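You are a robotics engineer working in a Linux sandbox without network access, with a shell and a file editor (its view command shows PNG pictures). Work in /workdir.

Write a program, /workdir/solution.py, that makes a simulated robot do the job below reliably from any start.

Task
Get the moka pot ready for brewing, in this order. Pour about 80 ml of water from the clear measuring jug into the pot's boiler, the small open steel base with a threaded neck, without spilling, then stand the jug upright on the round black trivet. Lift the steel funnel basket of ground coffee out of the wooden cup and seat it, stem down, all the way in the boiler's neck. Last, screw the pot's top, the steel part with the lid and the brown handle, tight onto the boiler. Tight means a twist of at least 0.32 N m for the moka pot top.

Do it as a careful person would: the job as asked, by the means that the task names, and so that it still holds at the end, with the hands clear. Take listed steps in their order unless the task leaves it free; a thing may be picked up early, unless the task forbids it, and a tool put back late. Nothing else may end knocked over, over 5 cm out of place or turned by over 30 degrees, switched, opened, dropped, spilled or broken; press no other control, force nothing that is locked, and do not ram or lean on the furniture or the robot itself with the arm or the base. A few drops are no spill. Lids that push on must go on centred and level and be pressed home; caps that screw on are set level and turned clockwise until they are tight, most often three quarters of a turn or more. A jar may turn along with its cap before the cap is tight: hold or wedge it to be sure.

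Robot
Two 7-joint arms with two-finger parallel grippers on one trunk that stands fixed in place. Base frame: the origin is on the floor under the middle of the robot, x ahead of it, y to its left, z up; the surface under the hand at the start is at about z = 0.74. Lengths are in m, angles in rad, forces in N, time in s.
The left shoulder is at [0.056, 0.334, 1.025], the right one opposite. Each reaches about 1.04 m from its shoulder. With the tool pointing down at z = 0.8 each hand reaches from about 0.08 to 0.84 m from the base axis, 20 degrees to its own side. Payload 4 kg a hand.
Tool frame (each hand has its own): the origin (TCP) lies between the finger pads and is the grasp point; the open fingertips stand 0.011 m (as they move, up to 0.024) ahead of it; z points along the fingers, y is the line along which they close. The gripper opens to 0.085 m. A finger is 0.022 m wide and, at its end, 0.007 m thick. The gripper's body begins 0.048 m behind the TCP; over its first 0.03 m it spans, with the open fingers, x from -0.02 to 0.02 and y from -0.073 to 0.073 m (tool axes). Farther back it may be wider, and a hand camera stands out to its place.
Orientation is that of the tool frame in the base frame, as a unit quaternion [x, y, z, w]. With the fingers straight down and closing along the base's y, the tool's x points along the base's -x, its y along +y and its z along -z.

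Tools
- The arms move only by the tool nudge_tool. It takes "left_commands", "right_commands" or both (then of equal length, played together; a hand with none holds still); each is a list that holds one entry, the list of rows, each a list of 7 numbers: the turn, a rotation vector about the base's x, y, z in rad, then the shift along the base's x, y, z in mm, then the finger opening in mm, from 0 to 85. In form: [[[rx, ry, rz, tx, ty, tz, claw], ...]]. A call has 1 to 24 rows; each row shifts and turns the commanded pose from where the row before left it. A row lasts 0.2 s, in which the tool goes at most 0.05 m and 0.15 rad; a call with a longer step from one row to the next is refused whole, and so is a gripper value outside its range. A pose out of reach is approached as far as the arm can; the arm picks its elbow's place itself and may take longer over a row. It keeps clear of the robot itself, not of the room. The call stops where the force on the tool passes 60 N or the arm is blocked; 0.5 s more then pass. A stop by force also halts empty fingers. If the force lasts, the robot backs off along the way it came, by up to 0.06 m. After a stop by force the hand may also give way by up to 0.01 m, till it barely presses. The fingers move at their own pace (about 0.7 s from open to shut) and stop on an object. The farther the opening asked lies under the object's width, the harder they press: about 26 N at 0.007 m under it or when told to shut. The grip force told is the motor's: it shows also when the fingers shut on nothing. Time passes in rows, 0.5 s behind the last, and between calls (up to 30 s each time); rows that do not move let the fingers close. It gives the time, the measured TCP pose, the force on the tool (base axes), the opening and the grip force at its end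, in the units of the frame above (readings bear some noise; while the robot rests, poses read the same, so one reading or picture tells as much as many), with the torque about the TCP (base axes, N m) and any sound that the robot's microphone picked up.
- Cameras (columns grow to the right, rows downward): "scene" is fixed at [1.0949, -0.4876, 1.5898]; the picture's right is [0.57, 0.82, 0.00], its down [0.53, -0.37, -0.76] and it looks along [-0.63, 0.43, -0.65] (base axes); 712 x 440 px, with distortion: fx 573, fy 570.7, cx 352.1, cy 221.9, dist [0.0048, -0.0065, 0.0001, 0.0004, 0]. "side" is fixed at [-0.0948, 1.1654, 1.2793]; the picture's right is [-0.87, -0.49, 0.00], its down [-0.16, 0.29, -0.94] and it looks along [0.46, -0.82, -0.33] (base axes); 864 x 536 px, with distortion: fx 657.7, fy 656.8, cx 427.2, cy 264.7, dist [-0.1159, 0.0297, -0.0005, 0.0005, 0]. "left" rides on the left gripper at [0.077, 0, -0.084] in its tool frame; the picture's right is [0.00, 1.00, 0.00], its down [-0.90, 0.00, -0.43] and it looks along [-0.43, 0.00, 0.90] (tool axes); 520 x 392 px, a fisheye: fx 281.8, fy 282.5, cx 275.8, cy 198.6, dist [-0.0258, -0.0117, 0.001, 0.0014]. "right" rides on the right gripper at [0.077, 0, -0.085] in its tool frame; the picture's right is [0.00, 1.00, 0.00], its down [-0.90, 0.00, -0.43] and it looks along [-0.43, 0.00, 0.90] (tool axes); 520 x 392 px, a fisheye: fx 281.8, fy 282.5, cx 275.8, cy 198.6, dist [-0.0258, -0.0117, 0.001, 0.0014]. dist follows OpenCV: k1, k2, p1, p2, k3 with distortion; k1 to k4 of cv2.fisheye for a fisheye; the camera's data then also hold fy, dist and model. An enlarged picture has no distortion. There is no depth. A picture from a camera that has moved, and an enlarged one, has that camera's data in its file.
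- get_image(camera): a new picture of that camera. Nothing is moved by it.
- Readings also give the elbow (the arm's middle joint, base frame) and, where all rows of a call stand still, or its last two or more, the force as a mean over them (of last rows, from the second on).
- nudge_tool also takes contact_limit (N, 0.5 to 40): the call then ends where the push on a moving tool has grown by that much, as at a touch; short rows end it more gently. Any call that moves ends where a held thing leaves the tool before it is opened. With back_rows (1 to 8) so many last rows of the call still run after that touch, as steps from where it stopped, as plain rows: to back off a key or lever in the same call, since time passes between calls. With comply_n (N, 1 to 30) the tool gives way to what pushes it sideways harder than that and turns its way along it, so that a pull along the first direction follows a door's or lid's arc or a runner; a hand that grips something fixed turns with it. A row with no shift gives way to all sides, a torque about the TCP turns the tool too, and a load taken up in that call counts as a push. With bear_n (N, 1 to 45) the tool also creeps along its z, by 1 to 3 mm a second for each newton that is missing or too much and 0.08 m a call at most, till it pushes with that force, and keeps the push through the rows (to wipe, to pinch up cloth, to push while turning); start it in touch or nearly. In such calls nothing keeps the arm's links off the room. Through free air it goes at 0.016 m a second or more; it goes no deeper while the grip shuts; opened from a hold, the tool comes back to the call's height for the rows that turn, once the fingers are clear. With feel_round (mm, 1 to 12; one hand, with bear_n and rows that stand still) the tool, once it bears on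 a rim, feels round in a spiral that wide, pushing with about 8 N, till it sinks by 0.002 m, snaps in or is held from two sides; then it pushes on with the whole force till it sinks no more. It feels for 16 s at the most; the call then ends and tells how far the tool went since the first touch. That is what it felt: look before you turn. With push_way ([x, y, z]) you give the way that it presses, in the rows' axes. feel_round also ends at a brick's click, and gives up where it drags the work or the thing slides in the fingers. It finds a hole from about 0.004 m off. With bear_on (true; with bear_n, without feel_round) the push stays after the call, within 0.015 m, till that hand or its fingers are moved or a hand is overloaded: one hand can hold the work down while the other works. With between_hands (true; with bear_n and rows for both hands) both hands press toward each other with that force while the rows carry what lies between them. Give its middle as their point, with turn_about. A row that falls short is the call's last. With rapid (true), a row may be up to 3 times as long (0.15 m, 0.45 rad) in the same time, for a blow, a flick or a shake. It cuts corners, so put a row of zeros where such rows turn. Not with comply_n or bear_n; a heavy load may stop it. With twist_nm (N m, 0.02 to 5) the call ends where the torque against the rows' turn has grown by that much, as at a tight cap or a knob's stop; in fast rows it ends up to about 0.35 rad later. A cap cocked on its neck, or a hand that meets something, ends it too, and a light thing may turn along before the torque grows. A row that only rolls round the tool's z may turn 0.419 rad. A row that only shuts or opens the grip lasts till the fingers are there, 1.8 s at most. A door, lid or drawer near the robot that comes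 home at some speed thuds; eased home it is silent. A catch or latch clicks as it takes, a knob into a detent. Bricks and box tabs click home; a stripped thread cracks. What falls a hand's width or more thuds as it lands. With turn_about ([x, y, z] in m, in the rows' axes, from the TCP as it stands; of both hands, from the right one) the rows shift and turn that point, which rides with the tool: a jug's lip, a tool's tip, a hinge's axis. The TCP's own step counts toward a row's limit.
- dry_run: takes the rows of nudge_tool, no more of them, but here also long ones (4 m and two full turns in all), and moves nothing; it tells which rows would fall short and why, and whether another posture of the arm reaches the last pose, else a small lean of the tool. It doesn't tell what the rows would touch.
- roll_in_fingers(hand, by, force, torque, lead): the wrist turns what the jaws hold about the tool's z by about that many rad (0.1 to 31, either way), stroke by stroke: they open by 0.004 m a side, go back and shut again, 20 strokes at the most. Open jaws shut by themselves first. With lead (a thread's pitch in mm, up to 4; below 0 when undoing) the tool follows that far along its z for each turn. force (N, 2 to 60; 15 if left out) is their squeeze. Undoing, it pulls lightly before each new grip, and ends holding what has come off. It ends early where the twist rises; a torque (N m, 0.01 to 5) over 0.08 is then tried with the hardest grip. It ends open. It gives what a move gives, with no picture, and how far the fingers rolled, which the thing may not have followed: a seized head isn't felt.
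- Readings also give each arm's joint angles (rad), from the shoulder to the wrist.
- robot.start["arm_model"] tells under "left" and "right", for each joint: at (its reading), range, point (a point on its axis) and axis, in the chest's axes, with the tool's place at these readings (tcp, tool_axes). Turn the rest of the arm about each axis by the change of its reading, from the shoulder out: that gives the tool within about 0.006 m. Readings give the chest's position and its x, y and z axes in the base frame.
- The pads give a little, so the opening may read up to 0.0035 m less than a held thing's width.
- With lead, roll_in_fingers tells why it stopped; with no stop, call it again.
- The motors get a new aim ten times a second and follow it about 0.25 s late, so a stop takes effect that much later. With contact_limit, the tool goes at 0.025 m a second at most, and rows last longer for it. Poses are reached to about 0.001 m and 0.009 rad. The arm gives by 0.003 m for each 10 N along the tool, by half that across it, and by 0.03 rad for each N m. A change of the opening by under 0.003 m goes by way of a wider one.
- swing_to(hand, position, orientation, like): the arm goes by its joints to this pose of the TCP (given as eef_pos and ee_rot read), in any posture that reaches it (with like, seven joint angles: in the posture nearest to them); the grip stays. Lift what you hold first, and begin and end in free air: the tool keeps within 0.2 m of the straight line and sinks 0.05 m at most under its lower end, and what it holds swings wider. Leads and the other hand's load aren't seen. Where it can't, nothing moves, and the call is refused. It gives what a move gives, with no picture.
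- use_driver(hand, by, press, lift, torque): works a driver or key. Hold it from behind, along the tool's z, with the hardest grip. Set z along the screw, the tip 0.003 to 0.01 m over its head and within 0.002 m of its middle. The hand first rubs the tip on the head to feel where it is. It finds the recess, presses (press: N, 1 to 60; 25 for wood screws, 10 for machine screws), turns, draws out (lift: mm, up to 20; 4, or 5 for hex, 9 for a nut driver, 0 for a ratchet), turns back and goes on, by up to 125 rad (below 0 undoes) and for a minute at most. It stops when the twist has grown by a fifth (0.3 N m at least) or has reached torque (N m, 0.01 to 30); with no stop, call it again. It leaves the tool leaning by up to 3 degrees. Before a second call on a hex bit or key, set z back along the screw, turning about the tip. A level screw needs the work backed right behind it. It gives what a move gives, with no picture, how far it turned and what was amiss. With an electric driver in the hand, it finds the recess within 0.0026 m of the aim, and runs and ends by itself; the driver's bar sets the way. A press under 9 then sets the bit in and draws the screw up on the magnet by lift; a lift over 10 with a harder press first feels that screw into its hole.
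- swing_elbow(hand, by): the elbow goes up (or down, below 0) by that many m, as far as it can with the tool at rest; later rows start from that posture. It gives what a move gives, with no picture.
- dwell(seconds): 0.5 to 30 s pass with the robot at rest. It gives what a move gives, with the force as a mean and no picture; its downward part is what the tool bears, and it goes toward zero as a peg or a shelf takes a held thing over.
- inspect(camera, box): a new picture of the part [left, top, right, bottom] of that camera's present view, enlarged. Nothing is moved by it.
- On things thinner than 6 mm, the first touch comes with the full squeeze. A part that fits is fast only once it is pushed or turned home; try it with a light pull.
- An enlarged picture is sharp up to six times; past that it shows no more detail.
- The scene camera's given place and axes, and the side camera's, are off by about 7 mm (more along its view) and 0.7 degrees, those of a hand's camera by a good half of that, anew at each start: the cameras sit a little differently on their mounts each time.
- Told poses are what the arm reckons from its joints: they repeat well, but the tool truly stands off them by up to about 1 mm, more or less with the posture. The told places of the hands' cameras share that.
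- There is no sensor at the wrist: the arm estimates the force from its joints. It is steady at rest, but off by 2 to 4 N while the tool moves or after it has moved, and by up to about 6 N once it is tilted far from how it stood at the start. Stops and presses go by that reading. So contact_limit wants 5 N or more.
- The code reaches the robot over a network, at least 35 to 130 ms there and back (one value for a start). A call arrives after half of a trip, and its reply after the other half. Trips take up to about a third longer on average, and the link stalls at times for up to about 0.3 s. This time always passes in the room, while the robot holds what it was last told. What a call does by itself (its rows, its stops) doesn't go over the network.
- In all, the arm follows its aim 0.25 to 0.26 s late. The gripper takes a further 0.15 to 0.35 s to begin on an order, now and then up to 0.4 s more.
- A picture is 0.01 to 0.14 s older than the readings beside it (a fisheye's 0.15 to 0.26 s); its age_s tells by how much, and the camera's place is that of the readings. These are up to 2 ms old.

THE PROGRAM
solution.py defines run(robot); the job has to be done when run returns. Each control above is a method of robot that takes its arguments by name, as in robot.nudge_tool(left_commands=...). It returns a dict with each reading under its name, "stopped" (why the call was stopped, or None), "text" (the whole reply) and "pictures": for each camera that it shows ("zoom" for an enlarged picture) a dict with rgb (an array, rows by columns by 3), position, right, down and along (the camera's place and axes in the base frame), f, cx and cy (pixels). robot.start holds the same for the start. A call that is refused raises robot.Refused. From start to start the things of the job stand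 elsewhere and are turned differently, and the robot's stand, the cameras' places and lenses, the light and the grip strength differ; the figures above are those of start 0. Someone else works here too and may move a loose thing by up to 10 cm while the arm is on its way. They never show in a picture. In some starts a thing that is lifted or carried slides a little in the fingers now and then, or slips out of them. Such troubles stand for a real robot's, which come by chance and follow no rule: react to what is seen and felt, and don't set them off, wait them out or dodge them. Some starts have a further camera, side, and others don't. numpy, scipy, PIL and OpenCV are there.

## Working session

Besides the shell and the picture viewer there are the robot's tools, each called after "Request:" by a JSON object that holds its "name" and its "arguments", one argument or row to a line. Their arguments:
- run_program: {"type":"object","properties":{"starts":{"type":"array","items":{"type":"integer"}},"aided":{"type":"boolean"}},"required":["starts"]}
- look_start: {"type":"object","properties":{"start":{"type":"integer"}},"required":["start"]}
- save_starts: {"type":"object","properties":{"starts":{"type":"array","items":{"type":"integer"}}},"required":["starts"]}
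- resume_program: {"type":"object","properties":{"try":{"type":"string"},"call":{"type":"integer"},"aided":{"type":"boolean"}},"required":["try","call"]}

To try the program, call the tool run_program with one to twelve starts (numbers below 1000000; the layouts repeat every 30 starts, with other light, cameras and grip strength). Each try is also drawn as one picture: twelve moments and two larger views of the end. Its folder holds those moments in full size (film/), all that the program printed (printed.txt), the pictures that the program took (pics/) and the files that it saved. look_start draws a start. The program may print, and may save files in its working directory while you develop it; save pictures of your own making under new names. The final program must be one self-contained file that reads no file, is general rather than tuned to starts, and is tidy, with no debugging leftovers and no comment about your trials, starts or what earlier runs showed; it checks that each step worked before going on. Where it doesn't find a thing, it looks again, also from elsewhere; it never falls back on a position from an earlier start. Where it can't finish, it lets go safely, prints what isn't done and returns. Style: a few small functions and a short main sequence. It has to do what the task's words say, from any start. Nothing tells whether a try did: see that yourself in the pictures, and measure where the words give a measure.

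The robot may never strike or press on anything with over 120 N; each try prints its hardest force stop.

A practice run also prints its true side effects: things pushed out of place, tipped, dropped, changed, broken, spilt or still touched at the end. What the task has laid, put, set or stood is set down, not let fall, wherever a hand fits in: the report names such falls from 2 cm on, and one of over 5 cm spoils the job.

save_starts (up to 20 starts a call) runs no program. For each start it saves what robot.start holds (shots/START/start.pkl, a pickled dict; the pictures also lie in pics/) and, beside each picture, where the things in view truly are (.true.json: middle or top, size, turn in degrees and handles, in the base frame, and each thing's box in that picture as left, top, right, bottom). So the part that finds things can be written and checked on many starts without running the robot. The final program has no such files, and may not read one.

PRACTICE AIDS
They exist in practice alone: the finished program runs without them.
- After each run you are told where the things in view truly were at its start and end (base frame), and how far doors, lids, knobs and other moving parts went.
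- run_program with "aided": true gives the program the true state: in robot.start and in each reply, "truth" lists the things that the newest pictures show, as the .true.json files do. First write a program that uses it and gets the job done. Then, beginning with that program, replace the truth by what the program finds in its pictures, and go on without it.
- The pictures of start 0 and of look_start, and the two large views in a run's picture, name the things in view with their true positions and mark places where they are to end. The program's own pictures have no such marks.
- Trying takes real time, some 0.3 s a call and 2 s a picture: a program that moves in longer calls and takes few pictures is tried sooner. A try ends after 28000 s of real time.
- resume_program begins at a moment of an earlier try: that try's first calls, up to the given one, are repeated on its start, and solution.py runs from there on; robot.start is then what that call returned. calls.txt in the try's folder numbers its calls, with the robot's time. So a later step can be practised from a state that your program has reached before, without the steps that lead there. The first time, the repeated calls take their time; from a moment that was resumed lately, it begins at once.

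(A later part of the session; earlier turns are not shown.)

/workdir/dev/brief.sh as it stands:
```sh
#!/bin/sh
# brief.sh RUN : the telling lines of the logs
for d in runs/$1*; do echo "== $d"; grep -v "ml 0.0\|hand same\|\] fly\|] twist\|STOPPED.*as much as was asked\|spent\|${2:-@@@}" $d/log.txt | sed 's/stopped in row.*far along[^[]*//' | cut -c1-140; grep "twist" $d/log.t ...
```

Request:
{"name": "run_program", "arguments": {
  "starts": [412,413,414,415,416,417,418,419,420,421,422,423]
}}

```text
start 412: the program ran to its end; ended at 419 s after 248 calls; force stops 0; side effects: none; picture: runs/063_start412/film.png
truly, at the start (base frame, m): measuring jug middle [0.378, -0.39, 0.812], turned 44.0 degrees; moka boiler middle [0.345, 0.198, 0.771], turned 145.0 degrees; trivet top [0.442, 0.459, 0.754], turned -114.0 degrees; coffee funnel basket middle [0.792, 0.154, 0.8], turned -33.0 degrees; moka boiler neck top [0.348, 0.196, 0.746], turned -88.0 degrees; moka pot lid middle [0.58, -0.1, 0.836], turned to -0.0 degrees (shut 0.0, open 112.0); moka pot top middle [0.58, -0.081, 0.787], turned -90.0 degrees; trivet middle [0.442, 0.459, 0.747], turned -114.0 degrees; jar lid middle [0.781, 0.258, 0.863], turned 8.0 degrees; steel measuring spoon middle [0.587, -0.283, 0.743], turned 75.0 degrees; coffee bean jar middle [0.781, 0.258, 0.805], turned 8.0 degrees
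truly, at the end (base frame, m): measuring jug middle [0.43, 0.472, 0.827], turned 157.0 degrees; moka boiler middle [0.361, 0.214, 0.771], turned 72.0 degrees; trivet top [0.442, 0.459, 0.754], turned -114.0 degrees; coffee funnel basket middle [0.361, 0.211, 0.775], turned -73.0 degrees; moka boiler neck top [0.36, 0.21, 0.746], turned -161.0 degrees
truly, parts that move: moka pot lid turns from 0 (shut) to 112 (open) degrees: -0 at the start, -0 to -0 on the way, -0 at the end; frother switch slides from 0 (shut) to 8 (open) mm: 0 at the start, 0 to 0 on the way, 0 at the end; frother whisk turns from 0 (shut) to 360 (open) degrees: -0 at the start, -0 to -0 on the way, -0 at the end; mill crank turns from 0 (shut) to 360 (open) degrees: -0 at the start, -0 to -0 on the way, -0 at the end
The boiler holds about 82 ml of water.
The moka pot is ready.

start 413: the program ran to its end; ended at 398 s after 242 calls; force stops 0; side effects: none; picture: runs/063_start413/film.png
truly, at the start (base frame, m): measuring jug middle [0.464, -0.444, 0.812], turned -80.0 degrees; moka boiler middle [0.393, 0.04, 0.771], turned 152.0 degrees; trivet top [0.478, 0.334, 0.754], turned 126.0 degrees; coffee funnel basket middle [0.842, 0.104, 0.8], turned -33.0 degrees; moka boiler neck top [0.396, 0.039, 0.746], turned -82.0 degrees; moka pot lid middle [0.63, -0.15, 0.836], turned to -0.0 degrees (shut 0.0, open 112.0); moka pot top middle [0.63, -0.131, 0.787], turned -90.0 degrees; trivet middle [0.478, 0.334, 0.747], turned 126.0 degrees; steel measuring spoon middle [0.637, -0.333, 0.743], turned 75.0 degrees
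truly, at the end (base frame, m): measuring jug middle [0.467, 0.345, 0.827], turned 152.0 degrees; moka boiler middle [0.406, 0.055, 0.771], turned 76.0 degrees; trivet top [0.478, 0.334, 0.754], turned 126.0 degrees; coffee funnel basket middle [0.405, 0.051, 0.775], turned -64.0 degrees; moka boiler neck top [0.405, 0.051, 0.746], turned -157.0 degrees
truly, parts that move: moka pot lid turns from 0 (shut) to 112 (open) degrees: -0 at the start, -0 to -0 on the way, -0 at the end; frother switch slides from 0 (shut) to 8 (open) mm: 0 at the start, 0 to 0 on the way, 0 at the end; frother whisk turns from 0 (shut) to 360 (open) degrees: -0 at the start, -0 to -0 on the way, -0 at the end; mill crank turns from 0 (shut) to 360 (open) degrees: -0 at the start, -0 to -0 on the way, -0 at the end
The boiler holds about 84 ml of water.
The moka pot is ready.

start 414: the program ran to its end; ended at 385 s after 233 calls; force stops 0; side effects: none; picture: runs/063_start414/film.png
truly, at the start (base frame, m): measuring jug middle [0.36, -0.204, 0.812], turned 160.0 degrees; moka boiler middle [0.438, 0.153, 0.771], turned -120.0 degrees; trivet top [0.419, 0.334, 0.754], turned 131.0 degrees; coffee funnel basket middle [0.792, 0.104, 0.8], turned -33.0 degrees; moka boiler neck top [0.44, 0.156, 0.746], turned 7.0 degrees; trivet middle [0.419, 0.334, 0.747], turned 131.0 degrees; moka pot lid middle [0.58, -0.15, 0.836], turned to -0.0 degrees (shut 0.0, open 112.0); jar lid middle [0.781, 0.208, 0.863], turned 8.0 degrees; moka pot top middle [0.58, -0.131, 0.787], turned -90.0 degrees; coffee bean jar middle [0.781, 0.208, 0.805], turned 8.0 degrees
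truly, at the end (base frame, m): measuring jug middle [0.403, 0.333, 0.827], turned -175.0 degrees; moka boiler middle [0.45, 0.168, 0.771], turned 146.0 degrees; trivet top [0.419, 0.334, 0.754], turned 131.0 degrees; coffee funnel basket middle [0.452, 0.165, 0.775], turned -104.0 degrees; moka boiler neck top [0.452, 0.166, 0.746], turned -87.0 degrees
truly, parts that move: moka pot lid turns from 0 (shut) to 112 (open) degrees: -0 at the start, -0 to -0 on the way, -0 at the end; frother switch slides from 0 (shut) to 8 (open) mm: 0 at the start, 0 to 0 on the way, 0 at the end; mill crank turns from 0 (shut) to 360 (open) degrees: -0 at the start, -0 to -0 on the way, -0 at the end
The boiler holds about 78 ml of water.
The moka pot is ready.

start 415: the program ran to its end; ended at 404 s after 244 calls; force stops 0; side effects: none; picture: runs/063_start415/film.png
truly, at the start (base frame, m): measuring jug middle [0.391, -0.459, 0.812], turned -22.0 degrees; moka boiler middle [0.44, -0.111, 0.771], turned -13.0 degrees; trivet top [0.441, 0.154, 0.754], turned -77.0 degrees; coffee funnel basket middle [0.792, 0.054, 0.8], turned -33.0 degrees; moka boiler neck top [0.437, -0.11, 0.746], turned 113.0 degrees; moka pot lid middle [0.58, -0.2, 0.836], turned to -0.0 degrees (shut 0.0, open 112.0); trivet middle [0.441, 0.154, 0.747], turned -77.0 degrees; moka pot top middle [0.58, -0.181, 0.787], turned -90.0 degrees; steel measuring spoon middle [0.587, -0.383, 0.743], turned 75.0 degrees; jar lid middle [0.781, 0.158, 0.863], turned 8.0 degrees; tall tumbler middle [0.76, -0.36, 0.798], turned -90.0 degrees; coffee bean jar middle [0.781, 0.158, 0.805], turned 8.0 degrees
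truly, at the end (base frame, m): measuring jug middle [0.426, 0.152, 0.827], turned 178.0 degrees; moka boiler middle [0.447, -0.109, 0.771], turned -87.0 degrees; trivet top [0.441, 0.154, 0.754], turned -77.0 degrees; coffee funnel basket middle [0.447, -0.106, 0.775], turned -96.0 degrees; moka boiler neck top [0.447, -0.105, 0.746], turned 39.0 degrees
truly, parts that move: moka pot lid turns from 0 (shut) to 112 (open) degrees: -0 at the start, -0 to -0 on the way, -0 at the end; frother switch slides from 0 (shut) to 8 (open) mm: 0 at the start, 0 to 0 on the way, 0 at the end; frother whisk turns from 0 (shut) to 360 (open) degrees: -0 at the start, -0 to -0 on the way, -0 at the end; mill crank turns from 0 (shut) to 360 (open) degrees: -0 at the start, -0 to -0 on the way, -0 at the end
The boiler holds about 84 ml of water.
The moka pot is ready.

start 416: the program ran to its end; ended at 454 s after 271 calls; force stops 0; side effects: none; picture: runs/063_start416/film.png
truly, at the start (base frame, m): measuring jug middle [0.39, -0.363, 0.812], turned 177.0 degrees; moka boiler middle [0.302, 0.103, 0.771], turned -14.0 degrees; trivet top [0.398, 0.481, 0.754], turned 74.0 degrees; coffee funnel basket middle [0.742, 0.154, 0.8], turned -33.0 degrees; moka boiler neck top [0.299, 0.104, 0.746], turned 113.0 degrees; moka pot lid middle [0.53, -0.1, 0.836], turned to -0.0 degrees (shut 0.0, open 112.0); moka pot top middle [0.53, -0.081, 0.787], turned -90.0 degrees; steel measuring spoon middle [0.537, -0.282, 0.743], turned 75.0 degrees; tall tumbler middle [0.71, -0.26, 0.798], turned -90.0 degrees; jar lid middle [0.731, 0.258, 0.863], turned 8.0 degrees; espresso cup middle [0.68, -0.37, 0.768], turned -120.0 degrees; teaspoon middle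 [0.595, -0.39, 0.747], turned -80.0 degrees; trivet middle [0.398, 0.481, 0.747], turned 74.0 degrees
truly, at the end (base frame, m): measuring jug middle [0.384, 0.48, 0.827], turned -153.0 degrees; moka boiler middle [0.307, 0.118, 0.771], turned -82.0 degrees; trivet top [0.398, 0.481, 0.754], turned 74.0 degrees; coffee funnel basket middle [0.307, 0.121, 0.775], turned -63.0 degrees; moka boiler neck top [0.307, 0.121, 0.746], turned 45.0 degrees; trivet middle [0.398, 0.481, 0.747], turned 74.0 degrees
truly, parts that move: moka pot lid turns from 0 (shut) to 112 (open) degrees: -0 at the start, -0 to -0 on the way, -0 at the end; frother switch slides from 0 (shut) to 8 (open) mm: 0 at the start, 0 to 0 on the way, 0 at the end; frother whisk turns from 0 (shut) to 360 (open) degrees: -0 at the start, -0 to -0 on the way, -0 at the end; mill crank turns from 0 (shut) to 360 (open) degrees: -0 at the start, -0 to -0 on the way, -0 at the end
The boiler holds about 75 ml of water.
Setback: the top has slid far in the fingers
The moka pot is ready.

start 417: the program ran to its end; ended at 422 s after 234 calls; force stops 0; side effects: none; picture: runs/063_start417/film.png
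truly, at the start (base frame, m): measuring jug middle [0.431, -0.354, 0.812], turned 43.0 degrees; moka boiler middle [0.385, -0.104, 0.771], turned 28.0 degrees; trivet top [0.428, 0.199, 0.754], turned 108.0 degrees; coffee funnel basket middle [0.792, 0.154, 0.8], turned -33.0 degrees; moka boiler neck top [0.382, -0.105, 0.746], turned 155.0 degrees; trivet middle [0.428, 0.199, 0.747], turned 108.0 degrees; moka pot lid middle [0.58, -0.1, 0.836], turned to -0.0 degrees (shut 0.0, open 112.0); steel measuring spoon middle [0.587, -0.283, 0.743], turned 75.0 degrees; moka pot top middle [0.58, -0.081, 0.787], turned -90.0 degrees; jar lid middle [0.781, 0.258, 0.863], turned 8.0 degrees; frother switch middle [0.575, -0.51, 0.769], slid to 0.0 (shut 0.0, open 0.008); battery milk frother middle [0.575, -0.499, 0.753], turned -90.0 degrees; teaspoon middle [0.645, -0.39, 0.747], turned -80.0 degrees; espresso cup middle [0.73, -0.37, 0.768], turned -120.0 degrees; coffee bean jar middle [0.781, 0.258, 0.805], turned 8.0 degrees; tall tumbler middle [0.76, -0.26, 0.798], turned -90.0 degrees
truly, at the end (base frame, m): measuring jug middle [0.416, 0.207, 0.827], turned 146.0 degrees; moka boiler middle [0.388, -0.102, 0.771], turned -35.0 degrees; trivet top [0.428, 0.199, 0.754], turned 108.0 degrees; coffee funnel basket middle [0.386, -0.101, 0.775], turned -77.0 degrees; moka boiler neck top [0.386, -0.1, 0.746], turned 91.0 degrees
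truly, parts that move: moka pot lid turns from 0 (shut) to 112 (open) degrees: -0 at the start, -0 to -0 on the way, -0 at the end; frother switch slides from 0 (shut) to 8 (open) mm: 0 at the start, 0 to 0 on the way, 0 at the end; frother whisk turns from 0 (shut) to 360 (open) degrees: -0 at the start, -0 to -0 on the way, -0 at the end; mill crank turns from 0 (shut) to 360 (open) degrees: -0 at the start, -0 to -0 on the way, -0 at the end
The boiler holds about 82 ml of water.
The moka pot is ready.

start 418: the program ran to its end; ended at 438 s after 288 calls; force stops 0; side effects: none; picture: runs/063_start418/film.png
truly, at the start (base frame, m): measuring jug middle [0.408, -0.451, 0.812], turned -141.0 degrees; moka boiler middle [0.421, 0.184, 0.771], turned 13.0 degrees; trivet top [0.406, 0.442, 0.754], turned -91.0 degrees; coffee funnel basket middle [0.792, 0.104, 0.8], turned -33.0 degrees; moka boiler neck top [0.418, 0.183, 0.746], turned 139.0 degrees; moka pot lid middle [0.58, -0.15, 0.836], turned to -0.0 degrees (shut 0.0, open 112.0); moka pot top middle [0.58, -0.131, 0.787], turned -90.0 degrees; steel measuring spoon middle [0.587, -0.333, 0.743], turned 75.0 degrees; trivet middle [0.406, 0.442, 0.747], turned -91.0 degrees
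truly, at the end (base frame, m): measuring jug middle [0.392, 0.441, 0.827], turned 178.0 degrees; moka boiler middle [0.429, 0.193, 0.771], turned -56.0 degrees; trivet top [0.406, 0.442, 0.754], turned -91.0 degrees; coffee funnel basket middle [0.428, 0.195, 0.775], turned -75.0 degrees; moka boiler neck top [0.428, 0.196, 0.746], turned 70.0 degrees
truly, parts that move: moka pot lid turns from 0 (shut) to 112 (open) degrees: -0 at the start, -0 to 2.8 on the way, -0 at the end; frother switch slides from 0 (shut) to 8 (open) mm: 0 at the start, 0 to 0 on the way, 0 at the end; frother whisk turns from 0 (shut) to 360 (open) degrees: -0 at the start, -0 to -0 on the way, -0 at the end; mill crank turns from 0 (shut) to 360 (open) degrees: -0 at the start, -0 to -0 on the way, -0 at the end
The boiler holds about 78 ml of water.
Setback: cannot make out the top in the hand
The moka pot is ready.

start 419: the program ran to its end; ended at 431 s after 253 calls; force stops 0; side effects: none; picture: runs/063_start419/film.png
truly, at the start (base frame, m): measuring jug middle [0.434, -0.223, 0.812], turned 22.0 degrees; moka boiler middle [0.367, 0.195, 0.771], turned -160.0 degrees; trivet top [0.527, 0.509, 0.754], turned -99.0 degrees; coffee funnel basket middle [0.842, 0.154, 0.8], turned -33.0 degrees; moka boiler neck top [0.37, 0.196, 0.746], turned -34.0 degrees; moka pot lid middle [0.63, -0.1, 0.836], turned to -0.0 degrees (shut 0.0, open 112.0); moka pot top middle [0.63, -0.081, 0.787], turned -90.0 degrees; trivet middle [0.527, 0.509, 0.747], turned -99.0 degrees; steel measuring spoon middle [0.637, -0.283, 0.743], turned 75.0 degrees
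truly, at the end (base frame, m): measuring jug middle [0.522, 0.529, 0.827], turned 158.0 degrees; moka boiler middle [0.376, 0.205, 0.771], turned 132.0 degrees; trivet top [0.527, 0.509, 0.754], turned -99.0 degrees; coffee funnel basket middle [0.378, 0.204, 0.775], turned -63.0 degrees; moka boiler neck top [0.378, 0.203, 0.746], turned -101.0 degrees
truly, parts that move: moka pot lid turns from 0 (shut) to 112 (open) degrees: -0 at the start, -0 to -0 on the way, -0 at the end; frother whisk turns from 0 (shut) to 360 (open) degrees: -0 at the start, -0 to -0 on the way, -0 at the end; mill crank turns from 0 (shut) to 360 (open) degrees: -0 at the start, -0 to -0 on the way, -0 at the end
The boiler holds about 79 ml of water.
The moka pot is ready.

start 420: the program ran to its end; ended at 433 s after 257 calls; force stops 0; side effects: none; picture: runs/063_start420/film.png
truly, at the start (base frame, m): measuring jug middle [0.476, -0.356, 0.812], turned -166.0 degrees; moka boiler middle [0.452, 0.239, 0.771], turned 167.0 degrees; trivet top [0.507, 0.438, 0.754], turned 145.0 degrees; coffee funnel basket middle [0.842, 0.104, 0.8], turned -33.0 degrees; moka boiler neck top [0.455, 0.238, 0.746], turned -66.0 degrees; moka pot lid middle [0.63, -0.15, 0.836], turned to -0.0 degrees (shut 0.0, open 112.0); trivet middle [0.507, 0.438, 0.747], turned 145.0 degrees; moka pot top middle [0.63, -0.131, 0.787], turned -90.0 degrees
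truly, at the end (base frame, m): measuring jug middle [0.492, 0.445, 0.827], turned 165.0 degrees; moka boiler middle [0.464, 0.24, 0.771], turned 98.0 degrees; trivet top [0.507, 0.438, 0.754], turned 145.0 degrees; coffee funnel basket middle [0.464, 0.236, 0.775], turned -83.0 degrees; moka boiler neck top [0.464, 0.237, 0.746], turned -135.0 degrees
truly, parts that move: moka pot lid turns from 0 (shut) to 112 (open) degrees: -0 at the start, -0 to -0 on the way, -0 at the end; frother switch slides from 0 (shut) to 8 (open) mm: 0 at the start, 0 to 0 on the way, 0 at the end; frother whisk turns from 0 (shut) to 360 (open) degrees: -0 at the start, -0 to -0 on the way, -0 at the end; mill crank turns from 0 (shut) to 360 (open) degrees: -0 at the start, -0 to -0 on the way, -0 at the end
The boiler holds about 81 ml of water.
The moka pot is ready.

start 421: the program ran to its end; ended at 407 s after 243 calls; force stops 0; side effects: none; picture: runs/063_start421/film.png
truly, at the start (base frame, m): measuring jug middle [0.395, -0.369, 0.812], turned -100.0 degrees; moka boiler middle [0.35, -0.203, 0.771], turned 118.0 degrees; trivet top [0.346, 0.363, 0.754], turned -147.0 degrees; coffee funnel basket middle [0.792, 0.054, 0.8], turned -33.0 degrees; moka boiler neck top [0.352, -0.206, 0.746], turned -116.0 degrees; jar lid middle [0.781, 0.158, 0.863], turned 8.0 degrees; moka pot lid middle [0.58, -0.2, 0.836], turned to -0.0 degrees (shut 0.0, open 112.0); moka pot top middle [0.58, -0.181, 0.787], turned -90.0 degrees; coffee bean jar middle [0.781, 0.158, 0.805], turned 8.0 degrees; wooden grounds cup middle [0.787, 0.051, 0.778], turned -70.0 degrees; steel measuring spoon middle [0.587, -0.383, 0.743], turned 75.0 degrees; striped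 tea towel middle [0.834, 0.029, 0.741], its own corners [[0.543, 0.096, 0.741], [0.69, -0.231, 0.741], [1.134, -0.029, 0.741], [0.85, 0.152, 0.741]], 92% lying open
truly, at the end (base frame, m): measuring jug middle [0.332, 0.357, 0.827], turned -157.0 degrees; moka boiler middle [0.361, -0.201, 0.771], turned 67.0 degrees; trivet top [0.346, 0.363, 0.754], turned -147.0 degrees; coffee funnel basket middle [0.36, -0.204, 0.775], turned -68.0 degrees; moka boiler neck top [0.36, -0.204, 0.746], turned -166.0 degrees
truly, parts that move: moka pot lid turns from 0 (shut) to 112 (open) degrees: -0 at the start, -0 to -0 on the way, -0 at the end; frother switch slides from 0 (shut) to 8 (open) mm: 0 at the start, 0 to 0 on the way, 0 at the end; frother whisk turns from 0 (shut) to 360 (open) degrees: -0 at the start, -0 to -0 on the way, -0 at the end; mill crank turns from 0 (shut) to 360 (open) degrees: -0 at the start, -0 to -0 on the way, -0 at the end
The boiler holds about 76 ml of water.
The moka pot is ready.

start 422: the program ran to its end; ended at 357 s after 227 calls; force stops 0; side effects: none; picture: runs/063_start422/film.png
truly, at the start (base frame, m): measuring jug middle [0.443, -0.148, 0.812], turned -172.0 degrees; moka boiler middle [0.535, 0.122, 0.771], turned -100.0 degrees; trivet top [0.393, 0.114, 0.754], turned -93.0 degrees; coffee funnel basket middle [0.842, 0.104, 0.8], turned -33.0 degrees; moka boiler neck top [0.536, 0.125, 0.746], turned 26.0 degrees; moka pot lid middle [0.63, -0.15, 0.836], turned to -0.0 degrees (shut 0.0, open 112.0); moka pot top middle [0.63, -0.131, 0.787], turned -90.0 degrees; trivet middle [0.393, 0.114, 0.747], turned -93.0 degrees; steel measuring spoon middle [0.637, -0.333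, 0.743], turned 75.0 degrees
truly, at the end (base frame, m): measuring jug middle [0.372, 0.103, 0.827], turned -145.0 degrees; moka boiler middle [0.54, 0.134, 0.771], turned -176.0 degrees; trivet top [0.393, 0.114, 0.754], turned -93.0 degrees; coffee funnel basket middle [0.543, 0.134, 0.775], turned -76.0 degrees; moka boiler neck top [0.543, 0.135, 0.746], turned -49.0 degrees
truly, parts that move: moka pot lid turns from 0 (shut) to 112 (open) degrees: -0 at the start, -0 to -0 on the way, -0 at the end; frother switch slides from 0 (shut) to 8 (open) mm: 0 at the start, 0 to 0 on the way, 0 at the end; mill crank turns from 0 (shut) to 360 (open) degrees: -0 at the start, -0 to -0 on the way, -0 at the end
The boiler holds about 78 ml of water.
The moka pot is ready.

start 423: the program ran to its end; ended at 415 s after 247 calls; force stops 0; side effects: none; picture: runs/063_start423/film.png
truly, at the start (base frame, m): measuring jug middle [0.355, -0.287, 0.812], turned -89.0 degrees; moka boiler middle [0.393, 0.151, 0.771], turned -171.0 degrees; trivet top [0.296, 0.363, 0.754], turned -95.0 degrees; coffee funnel basket middle [0.742, 0.154, 0.8], turned -33.0 degrees; moka boiler neck top [0.396, 0.152, 0.746], turned -45.0 degrees; moka pot lid middle [0.53, -0.1, 0.836], turned to -0.0 degrees (shut 0.0, open 112.0); moka pot top middle [0.53, -0.081, 0.787], turned -90.0 degrees; steel measuring spoon middle [0.537, -0.282, 0.743], turned 75.0 degrees; trivet middle [0.296, 0.363, 0.747], turned -95.0 degrees; jar lid middle [0.731, 0.258, 0.863], turned 8.0 degrees; tall tumbler middle [0.71, -0.26, 0.798], turned -90.0 degrees
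truly, at the end (base frame, m): measuring jug middle [0.285, 0.358, 0.827], turned -154.0 degrees; moka boiler middle [0.406, 0.165, 0.771], turned 97.0 degrees; trivet top [0.296, 0.363, 0.754], turned -95.0 degrees; coffee funnel basket middle [0.407, 0.162, 0.775], turned -102.0 degrees; moka boiler neck top [0.406, 0.162, 0.746], turned -137.0 degrees
truly, parts that move: moka pot lid turns from 0 (shut) to 112 (open) degrees: -0 at the start, -0.1 to -0 on the way, -0 at the end; frother switch slides from 0 (shut) to 8 (open) mm: 0 at the start, 0 to 0 on the way, 0 at the end; frother whisk turns from 0 (shut) to 360 (open) degrees: -0 at the start, -0 to -0 on the way, -0 at the end; mill crank turns from 0 (shut) to 360 (open) degrees: -0 at the start, -0 to -0 on the way, -0 at the end
The boiler holds about 81 ml of water.
The moka pot is ready.
```

```bash
cd /workdir && ls && cat build.sh && wc -l src/*.py && dev/brief.sh 063 | head -150
```

```text
__pycache__
build.sh
dev
pics
runs
shots
solution.py
src
src_v1
src_v2
src_v3
src_v4
src_v5
src_v6
src_v7
src_v8
src_v9
start0
#!/bin/sh
cd /workdir; cat src/a_geometry.py src/b_vision.py src/c_arm.py src/d_find.py src/e_jug.py src/f_pot.py > solution.py
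[ "$1" = final ] || cat src/x_dev.py >> solution.py
python -m pyflakes solution.py 2>/dev/null; python -m py_compile solution.py
   84 src/a_geometry.py
  222 src/b_vision.py
  231 src/c_arm.py
  171 src/d_find.py
  259 src/e_jug.py
  431 src/f_pot.py
   97 src/x_dev.py
 1495 total
== runs/063_start412
[4] confirm r boiler False [0.35] err [nan nan nan]  [ 0.252 -0.192]
[5] confirm r boiler False [0.22] err [nan nan nan]  [ 0.544 -0.432]
[6] confirm r boiler False [0.32] err [nan nan nan]  [ 0.244 -0.128]
[7] confirm r jug True [0.75, 0.9, 0.9] err [nan nan nan] -137 [ 0.359 -0.397]
[8] confirm r top True [0.77, 0.91] err [nan nan nan] 97 [ 0.575 -0.095]
[11] confirm l boiler True [0.76] err [nan nan nan] 0 [0.343 0.194]
[12] confirm l trivet True [0.9] err [nan nan nan] 0 [0.439 0.455]
[15] confirm l funnel True [0.51, 0.83, 0.9] err [nan nan nan] -1 [0.792 0.154]
[35] mount [-1.1 -4.1 -4. ] [ 0.03 -0.13 -0.57] 0.4
[36] confirm l boiler True [0.75, 0.72, 0.65] err [nan nan nan] 0 [0.348 0.195]
[38] ==== step True clock 76.4 wall 113
[54] mount [ 2.  -5.7  4.9] [ 0.28  0.36 -0.14] 0.5
[55] confirm r boiler True [0.85, 0.8, 0.7] err [nan nan nan] 0 [0.347 0.196]
[57] ==== step True clock 114.3 wall 172
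[59] confirm r jug True [0.78, 0.94, 0.94] err [nan nan nan] -136 [ 0.368 -0.4  ]
[72] confirm r jug True [0.72, 0.87, 0.87] err [nan nan nan] -31 [ 0.369 -0.401]
[79] confirm l boiler True [0.68] err [nan nan nan] 0 [0.349 0.197]
[83] carry r [ 0.968 -0.25 ] [0.19  0.081 0.969] strain 0.77 [ 0.5  0.9  0.   2.2  1.7 -1.6 -0.5] [ 0.3  0.9 -0.2  2.2  1.8 -1.4 -0.5] t 191
[84] confirm l boiler True [0.68] err [nan nan nan] 0 [0.349 0.196]
[87] jug in hand NEW 1 0.64 w 0.0101 turn [-1.7  2.1  0.1] [-0.  -1.1 -2.5] tilt 50.6
[106]   ml 10.0 0.65 t 203.3
[108]   ml 20.0 0.63 t 204.7
[110]   ml 22.7 0.6 t 205.9
[113]   ml 33.6 0.6 t 206.9
[115]   ml 41.8 0.59 t 208.4
[117]   ml 51.8 0.57 t 209.5
[119]   ml 51.8 0.57 t 210.7
[122]   ml 64.5 0.55 t 211.7
[124]   ml 63.6 0.57 t 213.0
[127]   ml 75.4 0.55 t 214.1
[130]   ml 81.7 0.68 t 218.8
[130] PRINT The boiler holds about 82 ml of water.
[130] ==== step True clock 218.8 wall 952
[135] carry r [0.971 0.12 ] [0.292 0.359 0.98 ] strain 0.64 [ 1.   1.   0.   1.9  0.5 -1.3 -0.6] [ 1.   1.  -0.1  1.9  0.5 -1.3 -0.5] t 230.
[136] confirm l trivet True [0.87] err [nan nan nan] 0 [0.444 0.46 ]
[138] carry r [0.98 0.  ] [0.409 0.472 0.985] strain 0.71 [ 1.2  1.1  0.   1.4 -0.1 -0.9 -0.4] [ 1.1  1.1 -0.1  1.4 -0.1 -0.9 -0.3] t 234.8
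[148] confirm r jug True [0.7, 0.85, 0.85] err [nan nan nan] -22 [0.444 0.466]
[148] ==== step True clock 254.0 wall 1035
[152] confirm r funnel True [0.51, 0.78, 0.84] err [nan nan nan] -1 [0.797 0.156]
[154] confirm r jar True [0.85] err [nan nan nan] 0 [0.779 0.253]
[158] confirm r funnel True [0.51, 0.82, 0.88] err [nan nan nan] -1 [0.796 0.156]
[161] sure funnel 0.88 [ 0.4  0.7 -0.2]
[165] funnel in hand 0.8 [-4.6 -1.  14.6] [ 0.927  0.064 -0.37 ] tilt 9.4
[168] carry r [0.886 0.   ] [0.37  0.072 0.886] strain 0.57 [ 0.3  0.8  0.   2.1  1.4 -1.2 -0.1] [ 0.1  0.8 -0.2  2.1  1.5 -1.  -0.1] t 294.
[169] confirm r boiler True [0.52] err [nan nan nan] 0 [0.348 0.195]
[170] funnel in hand 0.85 [-4.4 -1.4 15. ] [ 0.928  0.098 -0.36 ] tilt 1.9
[172]   at [-0.1  0.7 41.6] [ 1. -3. -1.] [ 0.24 -0.26  0.04] 0.0543
[173] funnel in hand 0.85 [-4.5 -1.1 15. ] [ 0.93   0.095 -0.355] tilt 0.2
[177] funnel in hand 0.85 [-4.3 -1.1 14.8] [ 0.93   0.095 -0.355] tilt 12.0
[179]   at [-0.6  2.3 10.9] [ 1. -2.  2.] [ 0.2  -0.07  0.04] 0.0543
[180] funnel in hand 0.85 [-4.2 -1.2 14.8] [ 0.929  0.084 -0.36 ] tilt 0.9
[180] SINK aim [-0.1  0.1] is [ 2.5  0.3 11. ] tilt [-0.8  0.4]
[184] seated? 0.85 [ 0.5  0.4 -4.6] 2.3 None None
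[184] ==== step True clock 312.4 wall 1211
[189] confirm r top True [0.82, 0.7] err [nan nan nan] 94 [ 0.579 -0.101]
[192] sure top 0.74 [0.1 0.  0. ]
[198] carry r [0.838 0.   ] [0.443 0.143 0.839] strain 0.57 [0.9 0.9 0.  1.1 0.  1.1 0.7] [ 0.9  0.9  0.   1.1 -0.   1.1  0.7] t 336.0
[199] confirm r boiler True [0.75] err [nan nan nan] 0 [0.347 0.197]
[203]   ! STOPPED right nudge_tool stopped in row 9 (right hand): touch
[203]   at [ 0.3  0.6 91.3] [-0. -2.  0.] [0.31 0.06 0.19] 0.0804
[204]   at [ 0.3  0.4 91.2] [-1. -4.  7.] [0.34 0.11 0.28] 0.0804
[206]   ! STOPPED right nudge_tool stopped in row 3 (right hand): it sank and bears again, or is held from two sides
[206]   at [ 4.7  3.9 81.6] [ 1. -1. -0.] [0.11 0.05 0.12] 0.0804
[206]   > ['the right tool went since the first touch: [0.0044, 0.0031, -0.0093]']
[224] confirm r top True [0.91, 0.82] err [nan nan nan] -122 [0.353 0.207]
[227] sure top 0.89 [0.7 0.3 0. ]
[241] ==== step True clock 404.3 wall 1553
[248] PRINT The moka pot is ready.
0.0:0.08 0.4:0.05 0.8:0.2 1.2:0.32 1.6:0.23 2.0:0.13 2.4:0.01 2.8:0.13 3.2:0.08 3.6:0.16 4.0:0.25 4.4:0.24 4.8:0.1 5.2:0.24 5.6:0.19 6.0:0.57 6.4:0.57 6.8:0.71 
== runs/063_start413
[4] confirm r boiler True [0.64] err [nan nan nan] 0 [0.399 0.047]
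[5] confirm r jug True [0.74, 0.91, 0.91] err [nan nan nan] 101 [ 0.464 -0.429]
[6] confirm r top True [0.74, 0.83] err [nan nan nan] 97 [ 0.636 -0.147]
[10] confirm l trivet True [0.83] err [nan nan nan] 0 [0.477 0.331]
[13] confirm l funnel True [0.48, 0.79, 0.86] err [nan nan nan] -1 [0.847 0.105]
[33] mount [ 0.7 -1.  -0.6] [-0.12 -0.44  0.06] 0.3
[34] confirm l boiler True [0.65, 0.62, 0.59] err [nan nan nan] 0 [0.396 0.04 ]
[36] ==== step True clock 75.1 wall 97
[54] mount [0.7 1.2 7.1] [-0.09  0.21  0.05] 0.4
[55] confirm r boiler True [0.76, 0.81, 0.77] err [nan nan nan] 0 [0.396 0.039]
[57] ==== step True clock 115.4 wall 152
[59] confirm r jug True [0.79, 0.86, 0.86] err [nan nan nan] 101 [ 0.461 -0.43 ]
[72] confirm r jug True [0.53, 0.66, 0.67] err [nan nan nan] -41 [ 0.46 -0.43]
[79] confirm l boiler True [0.66] err [nan nan nan] 0 [0.396 0.039]
[82] carry r [0.969 0.   ] [ 0.228 -0.062  0.969] strain 0.77 [ 0.   0.9  0.   2.2  2.1 -1.6 -0.4] [-0.2  0.9 -0.2  2.3  2.1 -1.4 -0.5] t 18
[83] confirm l boiler True [0.66] err [nan nan nan] 0 [0.395 0.039]
[86] jug in hand NEW 1 0.67 w 0.0099 turn [-1.3  2.   0. ] [-0.  -1.5 -2.4] tilt 49.9
[98] jug in hand NEW 1 0.58 w 0.0099 turn [-4.1  3.2  0. ] [-0.  -3.7 -2.6] tilt 60.2
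[109]   ml 13.6 0.61 t 195.7
[111]   ml 25.4 0.63 t 197.2
[113]   ml 30.9 0.6 t 198.3
[115]   ml 33.6 0.58 t 199.5
[117] jug in hand NEW 1 0.54 w 0.0099 turn [-1.8  2.   0. ] [ 0.1 -1.6 -1. ] tilt 63.3
[119]   ml 50.8 0.55 t 201.8
[121]   ml 52.7 0.6 t 203.0
[124]   ml 65.4 0.55 t 204.1
[126]   ml 70.8 0.56 t 205.5
[128]   ml 73.5 0.56 t 206.7
[131]   ml 80.8 0.57 t 207.8
[134]   ml 84.4 0.66 t 212.6
[134] PRINT The boiler holds about 84 ml of water.
[134] ==== step True clock 212.6 wall 1014
[139] carry r [0.97 0.12] [0.371 0.211 0.995] strain 0.74 [ 0.8  0.9  0.   2.2  0.6 -1.5 -0.5] [ 0.7  0.9 -0.1  2.2  0.6 -1.5 -0.4] t 224.7
[140] confirm l trivet True [0.82] err [nan nan nan] 0 [0.479 0.333]
[142] carry r [0.984 0.   ] [0.446 0.35  0.984] strain 0.64 [ 1.1  1.   0.   1.7 -0.  -1.2 -0.4] [ 0.9  1.  -0.2  1.8 -0.  -1.2 -0.2] t 228.
[145]   ! STOPPED right nudge_tool stopped in row 9 (right hand): touch
[151] confirm r jug True [0.61, 0.72, 0.72] err [nan nan nan] -28 [0.481 0.338]
[151] ==== step True clock 245.6 wall 1085
[155] confirm r funnel True [0.5, 0.8, 0.87] err [nan nan nan] -1 [0.846 0.105]
[157] confirm r jar True [0.89] err [nan nan nan] 0 [0.83  0.206]
[160] sure funnel 0.82 [ 0.7  1.2 -0.3]
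[164] funnel in hand 0.77 [-3.8 -0.1 14.4] [ 0.93   0.107 -0.351] tilt 11.2
[167] carry r [0.91 0.  ] [ 0.417 -0.09   0.885] strain 0.62 [-0.1  0.9  0.   2.1  1.8 -1.3 -0.1] [-0.4  0.9 -0.4  2.1  2.  -1.  -0.2] t 272
[168] confirm r boiler True [0.52] err [nan nan nan] 0 [0.395 0.039]
[169] funnel in hand 0.85 [-3.4 -0.2 14.8] [ 0.932  0.099 -0.35 ] tilt 0.6
[171]   at [-0.3 -0.2 42.1] [-0. -2.  2.] [-0.34 -0.07 -0.38] 0.0544
[172] funnel in hand 0.84 [-2.9  0.1 13.2] [ 0.922  0.138 -0.361] tilt 2.5
[176] funnel in hand 0.83 [-2.  -0.2 13.3] [ 0.928  0.147 -0.341] tilt 13.3
[178]   at [ 0.4  2.2 15.9] [-0. -2.  5.] [-0.14  0.19 -0.3 ] 0.0544
[179] funnel in hand 0.84 [-2.2 -0.1 13.2] [ 0.928  0.142 -0.345] tilt 0.5
[179] SINK aim [-0.3 -0.7] is [ 2.4 -0.  15.8] tilt [-0.5  0.2]
[183] seated? 0.85 [ 0.6 -0.1 -2.6] 1.5 None None
[183] ==== step True clock 291.4 wall 1260
[188] confirm r top True [0.84, 0.59] err [nan nan nan] 95 [ 0.629 -0.15 ]
[191] sure top 0.82 [ 0.9 -0.4  0. ]
[197] carry r [0.838 0.   ] [ 0.494 -0.008  0.838] strain 0.47 [ 0.6  0.8  0.   1.4 -0.   1.   1. ] [ 0.6  0.7  0.   1.5 -0.   0.9  1. ] t 3
[198] confirm r boiler True [0.81] err [nan nan nan] 0 [0.395 0.042]
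[202]   ! STOPPED right nudge_tool stopped in row 13 (right hand): touch
[202]   at [ 0.5  0.7 82. ] [-0.  0. -2.] [ 0.05 -0.09 -0.02] 0.0803
[203]   at [ 0.7  0.8 81.9] [-3. -1.  9.] [-0.08  0.1  -0.03] 0.0803
[219] confirm r top True [0.93, 0.82] err [nan nan nan] -141 [0.397 0.049]
[222] sure top 0.87 [0.4 0.5 0. ]
[235] ==== step True clock 384.4 wall 1483
[242] PRINT The moka pot is ready.
0.0:0.09 0.4:0.07 0.8:-0.12 1.2:-0.02 1.6:0.02 2.0:-0.06 2.4:-0.05 2.8:-0.03 3.2:-0.02 3.6:0.04 4.0:0.08 4.4:0.03 4.8:0.03 5.2:0.09 5.6:0.07 6.0:0.36 6.4:0.56 6.8:0.49 
== runs/063_start414
[4] confirm r boiler False [0.26] err [nan nan nan]  [0.44  0.092]
[5] confirm r boiler False [0.36] err [nan nan nan]  [ 0.268 -0.184]
[6] confirm r boiler False [0.32] err [nan nan nan]  [ 0.26  -0.132]
[7] confirm r jug True [0.74, 0.88, 0.88] err [nan nan nan] -19 [ 0.381 -0.205]
[8] confirm r top True [0.75, 0.82] err [nan nan nan] 95 [ 0.582 -0.147]
[11] confirm l boiler True [0.82] err [nan nan nan] 0 [0.44  0.155]
[12] confirm l trivet True [0.67] err [nan nan nan] 0 [0.419 0.332]
[15] confirm l funnel True [0.52, 0.82, 0.89] err [nan nan nan] -1 [0.797 0.105]
[35] mount [-0.1  1.1 -0. ] [ 0.07 -0.01 -0.38] 0.4
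[36] confirm l boiler True [0.76, 0.7, 0.68] err [nan nan nan] 0 [0.44  0.156]
[38] ==== step True clock 76.2 wall 113
[54] mount [ 1.9  1.7 -6. ] [-0.54  0.19  0.3 ] 0.8
[55] confirm r boiler True [0.83, 0.8, 0.76] err [nan nan nan] 0 [0.44  0.156]
```

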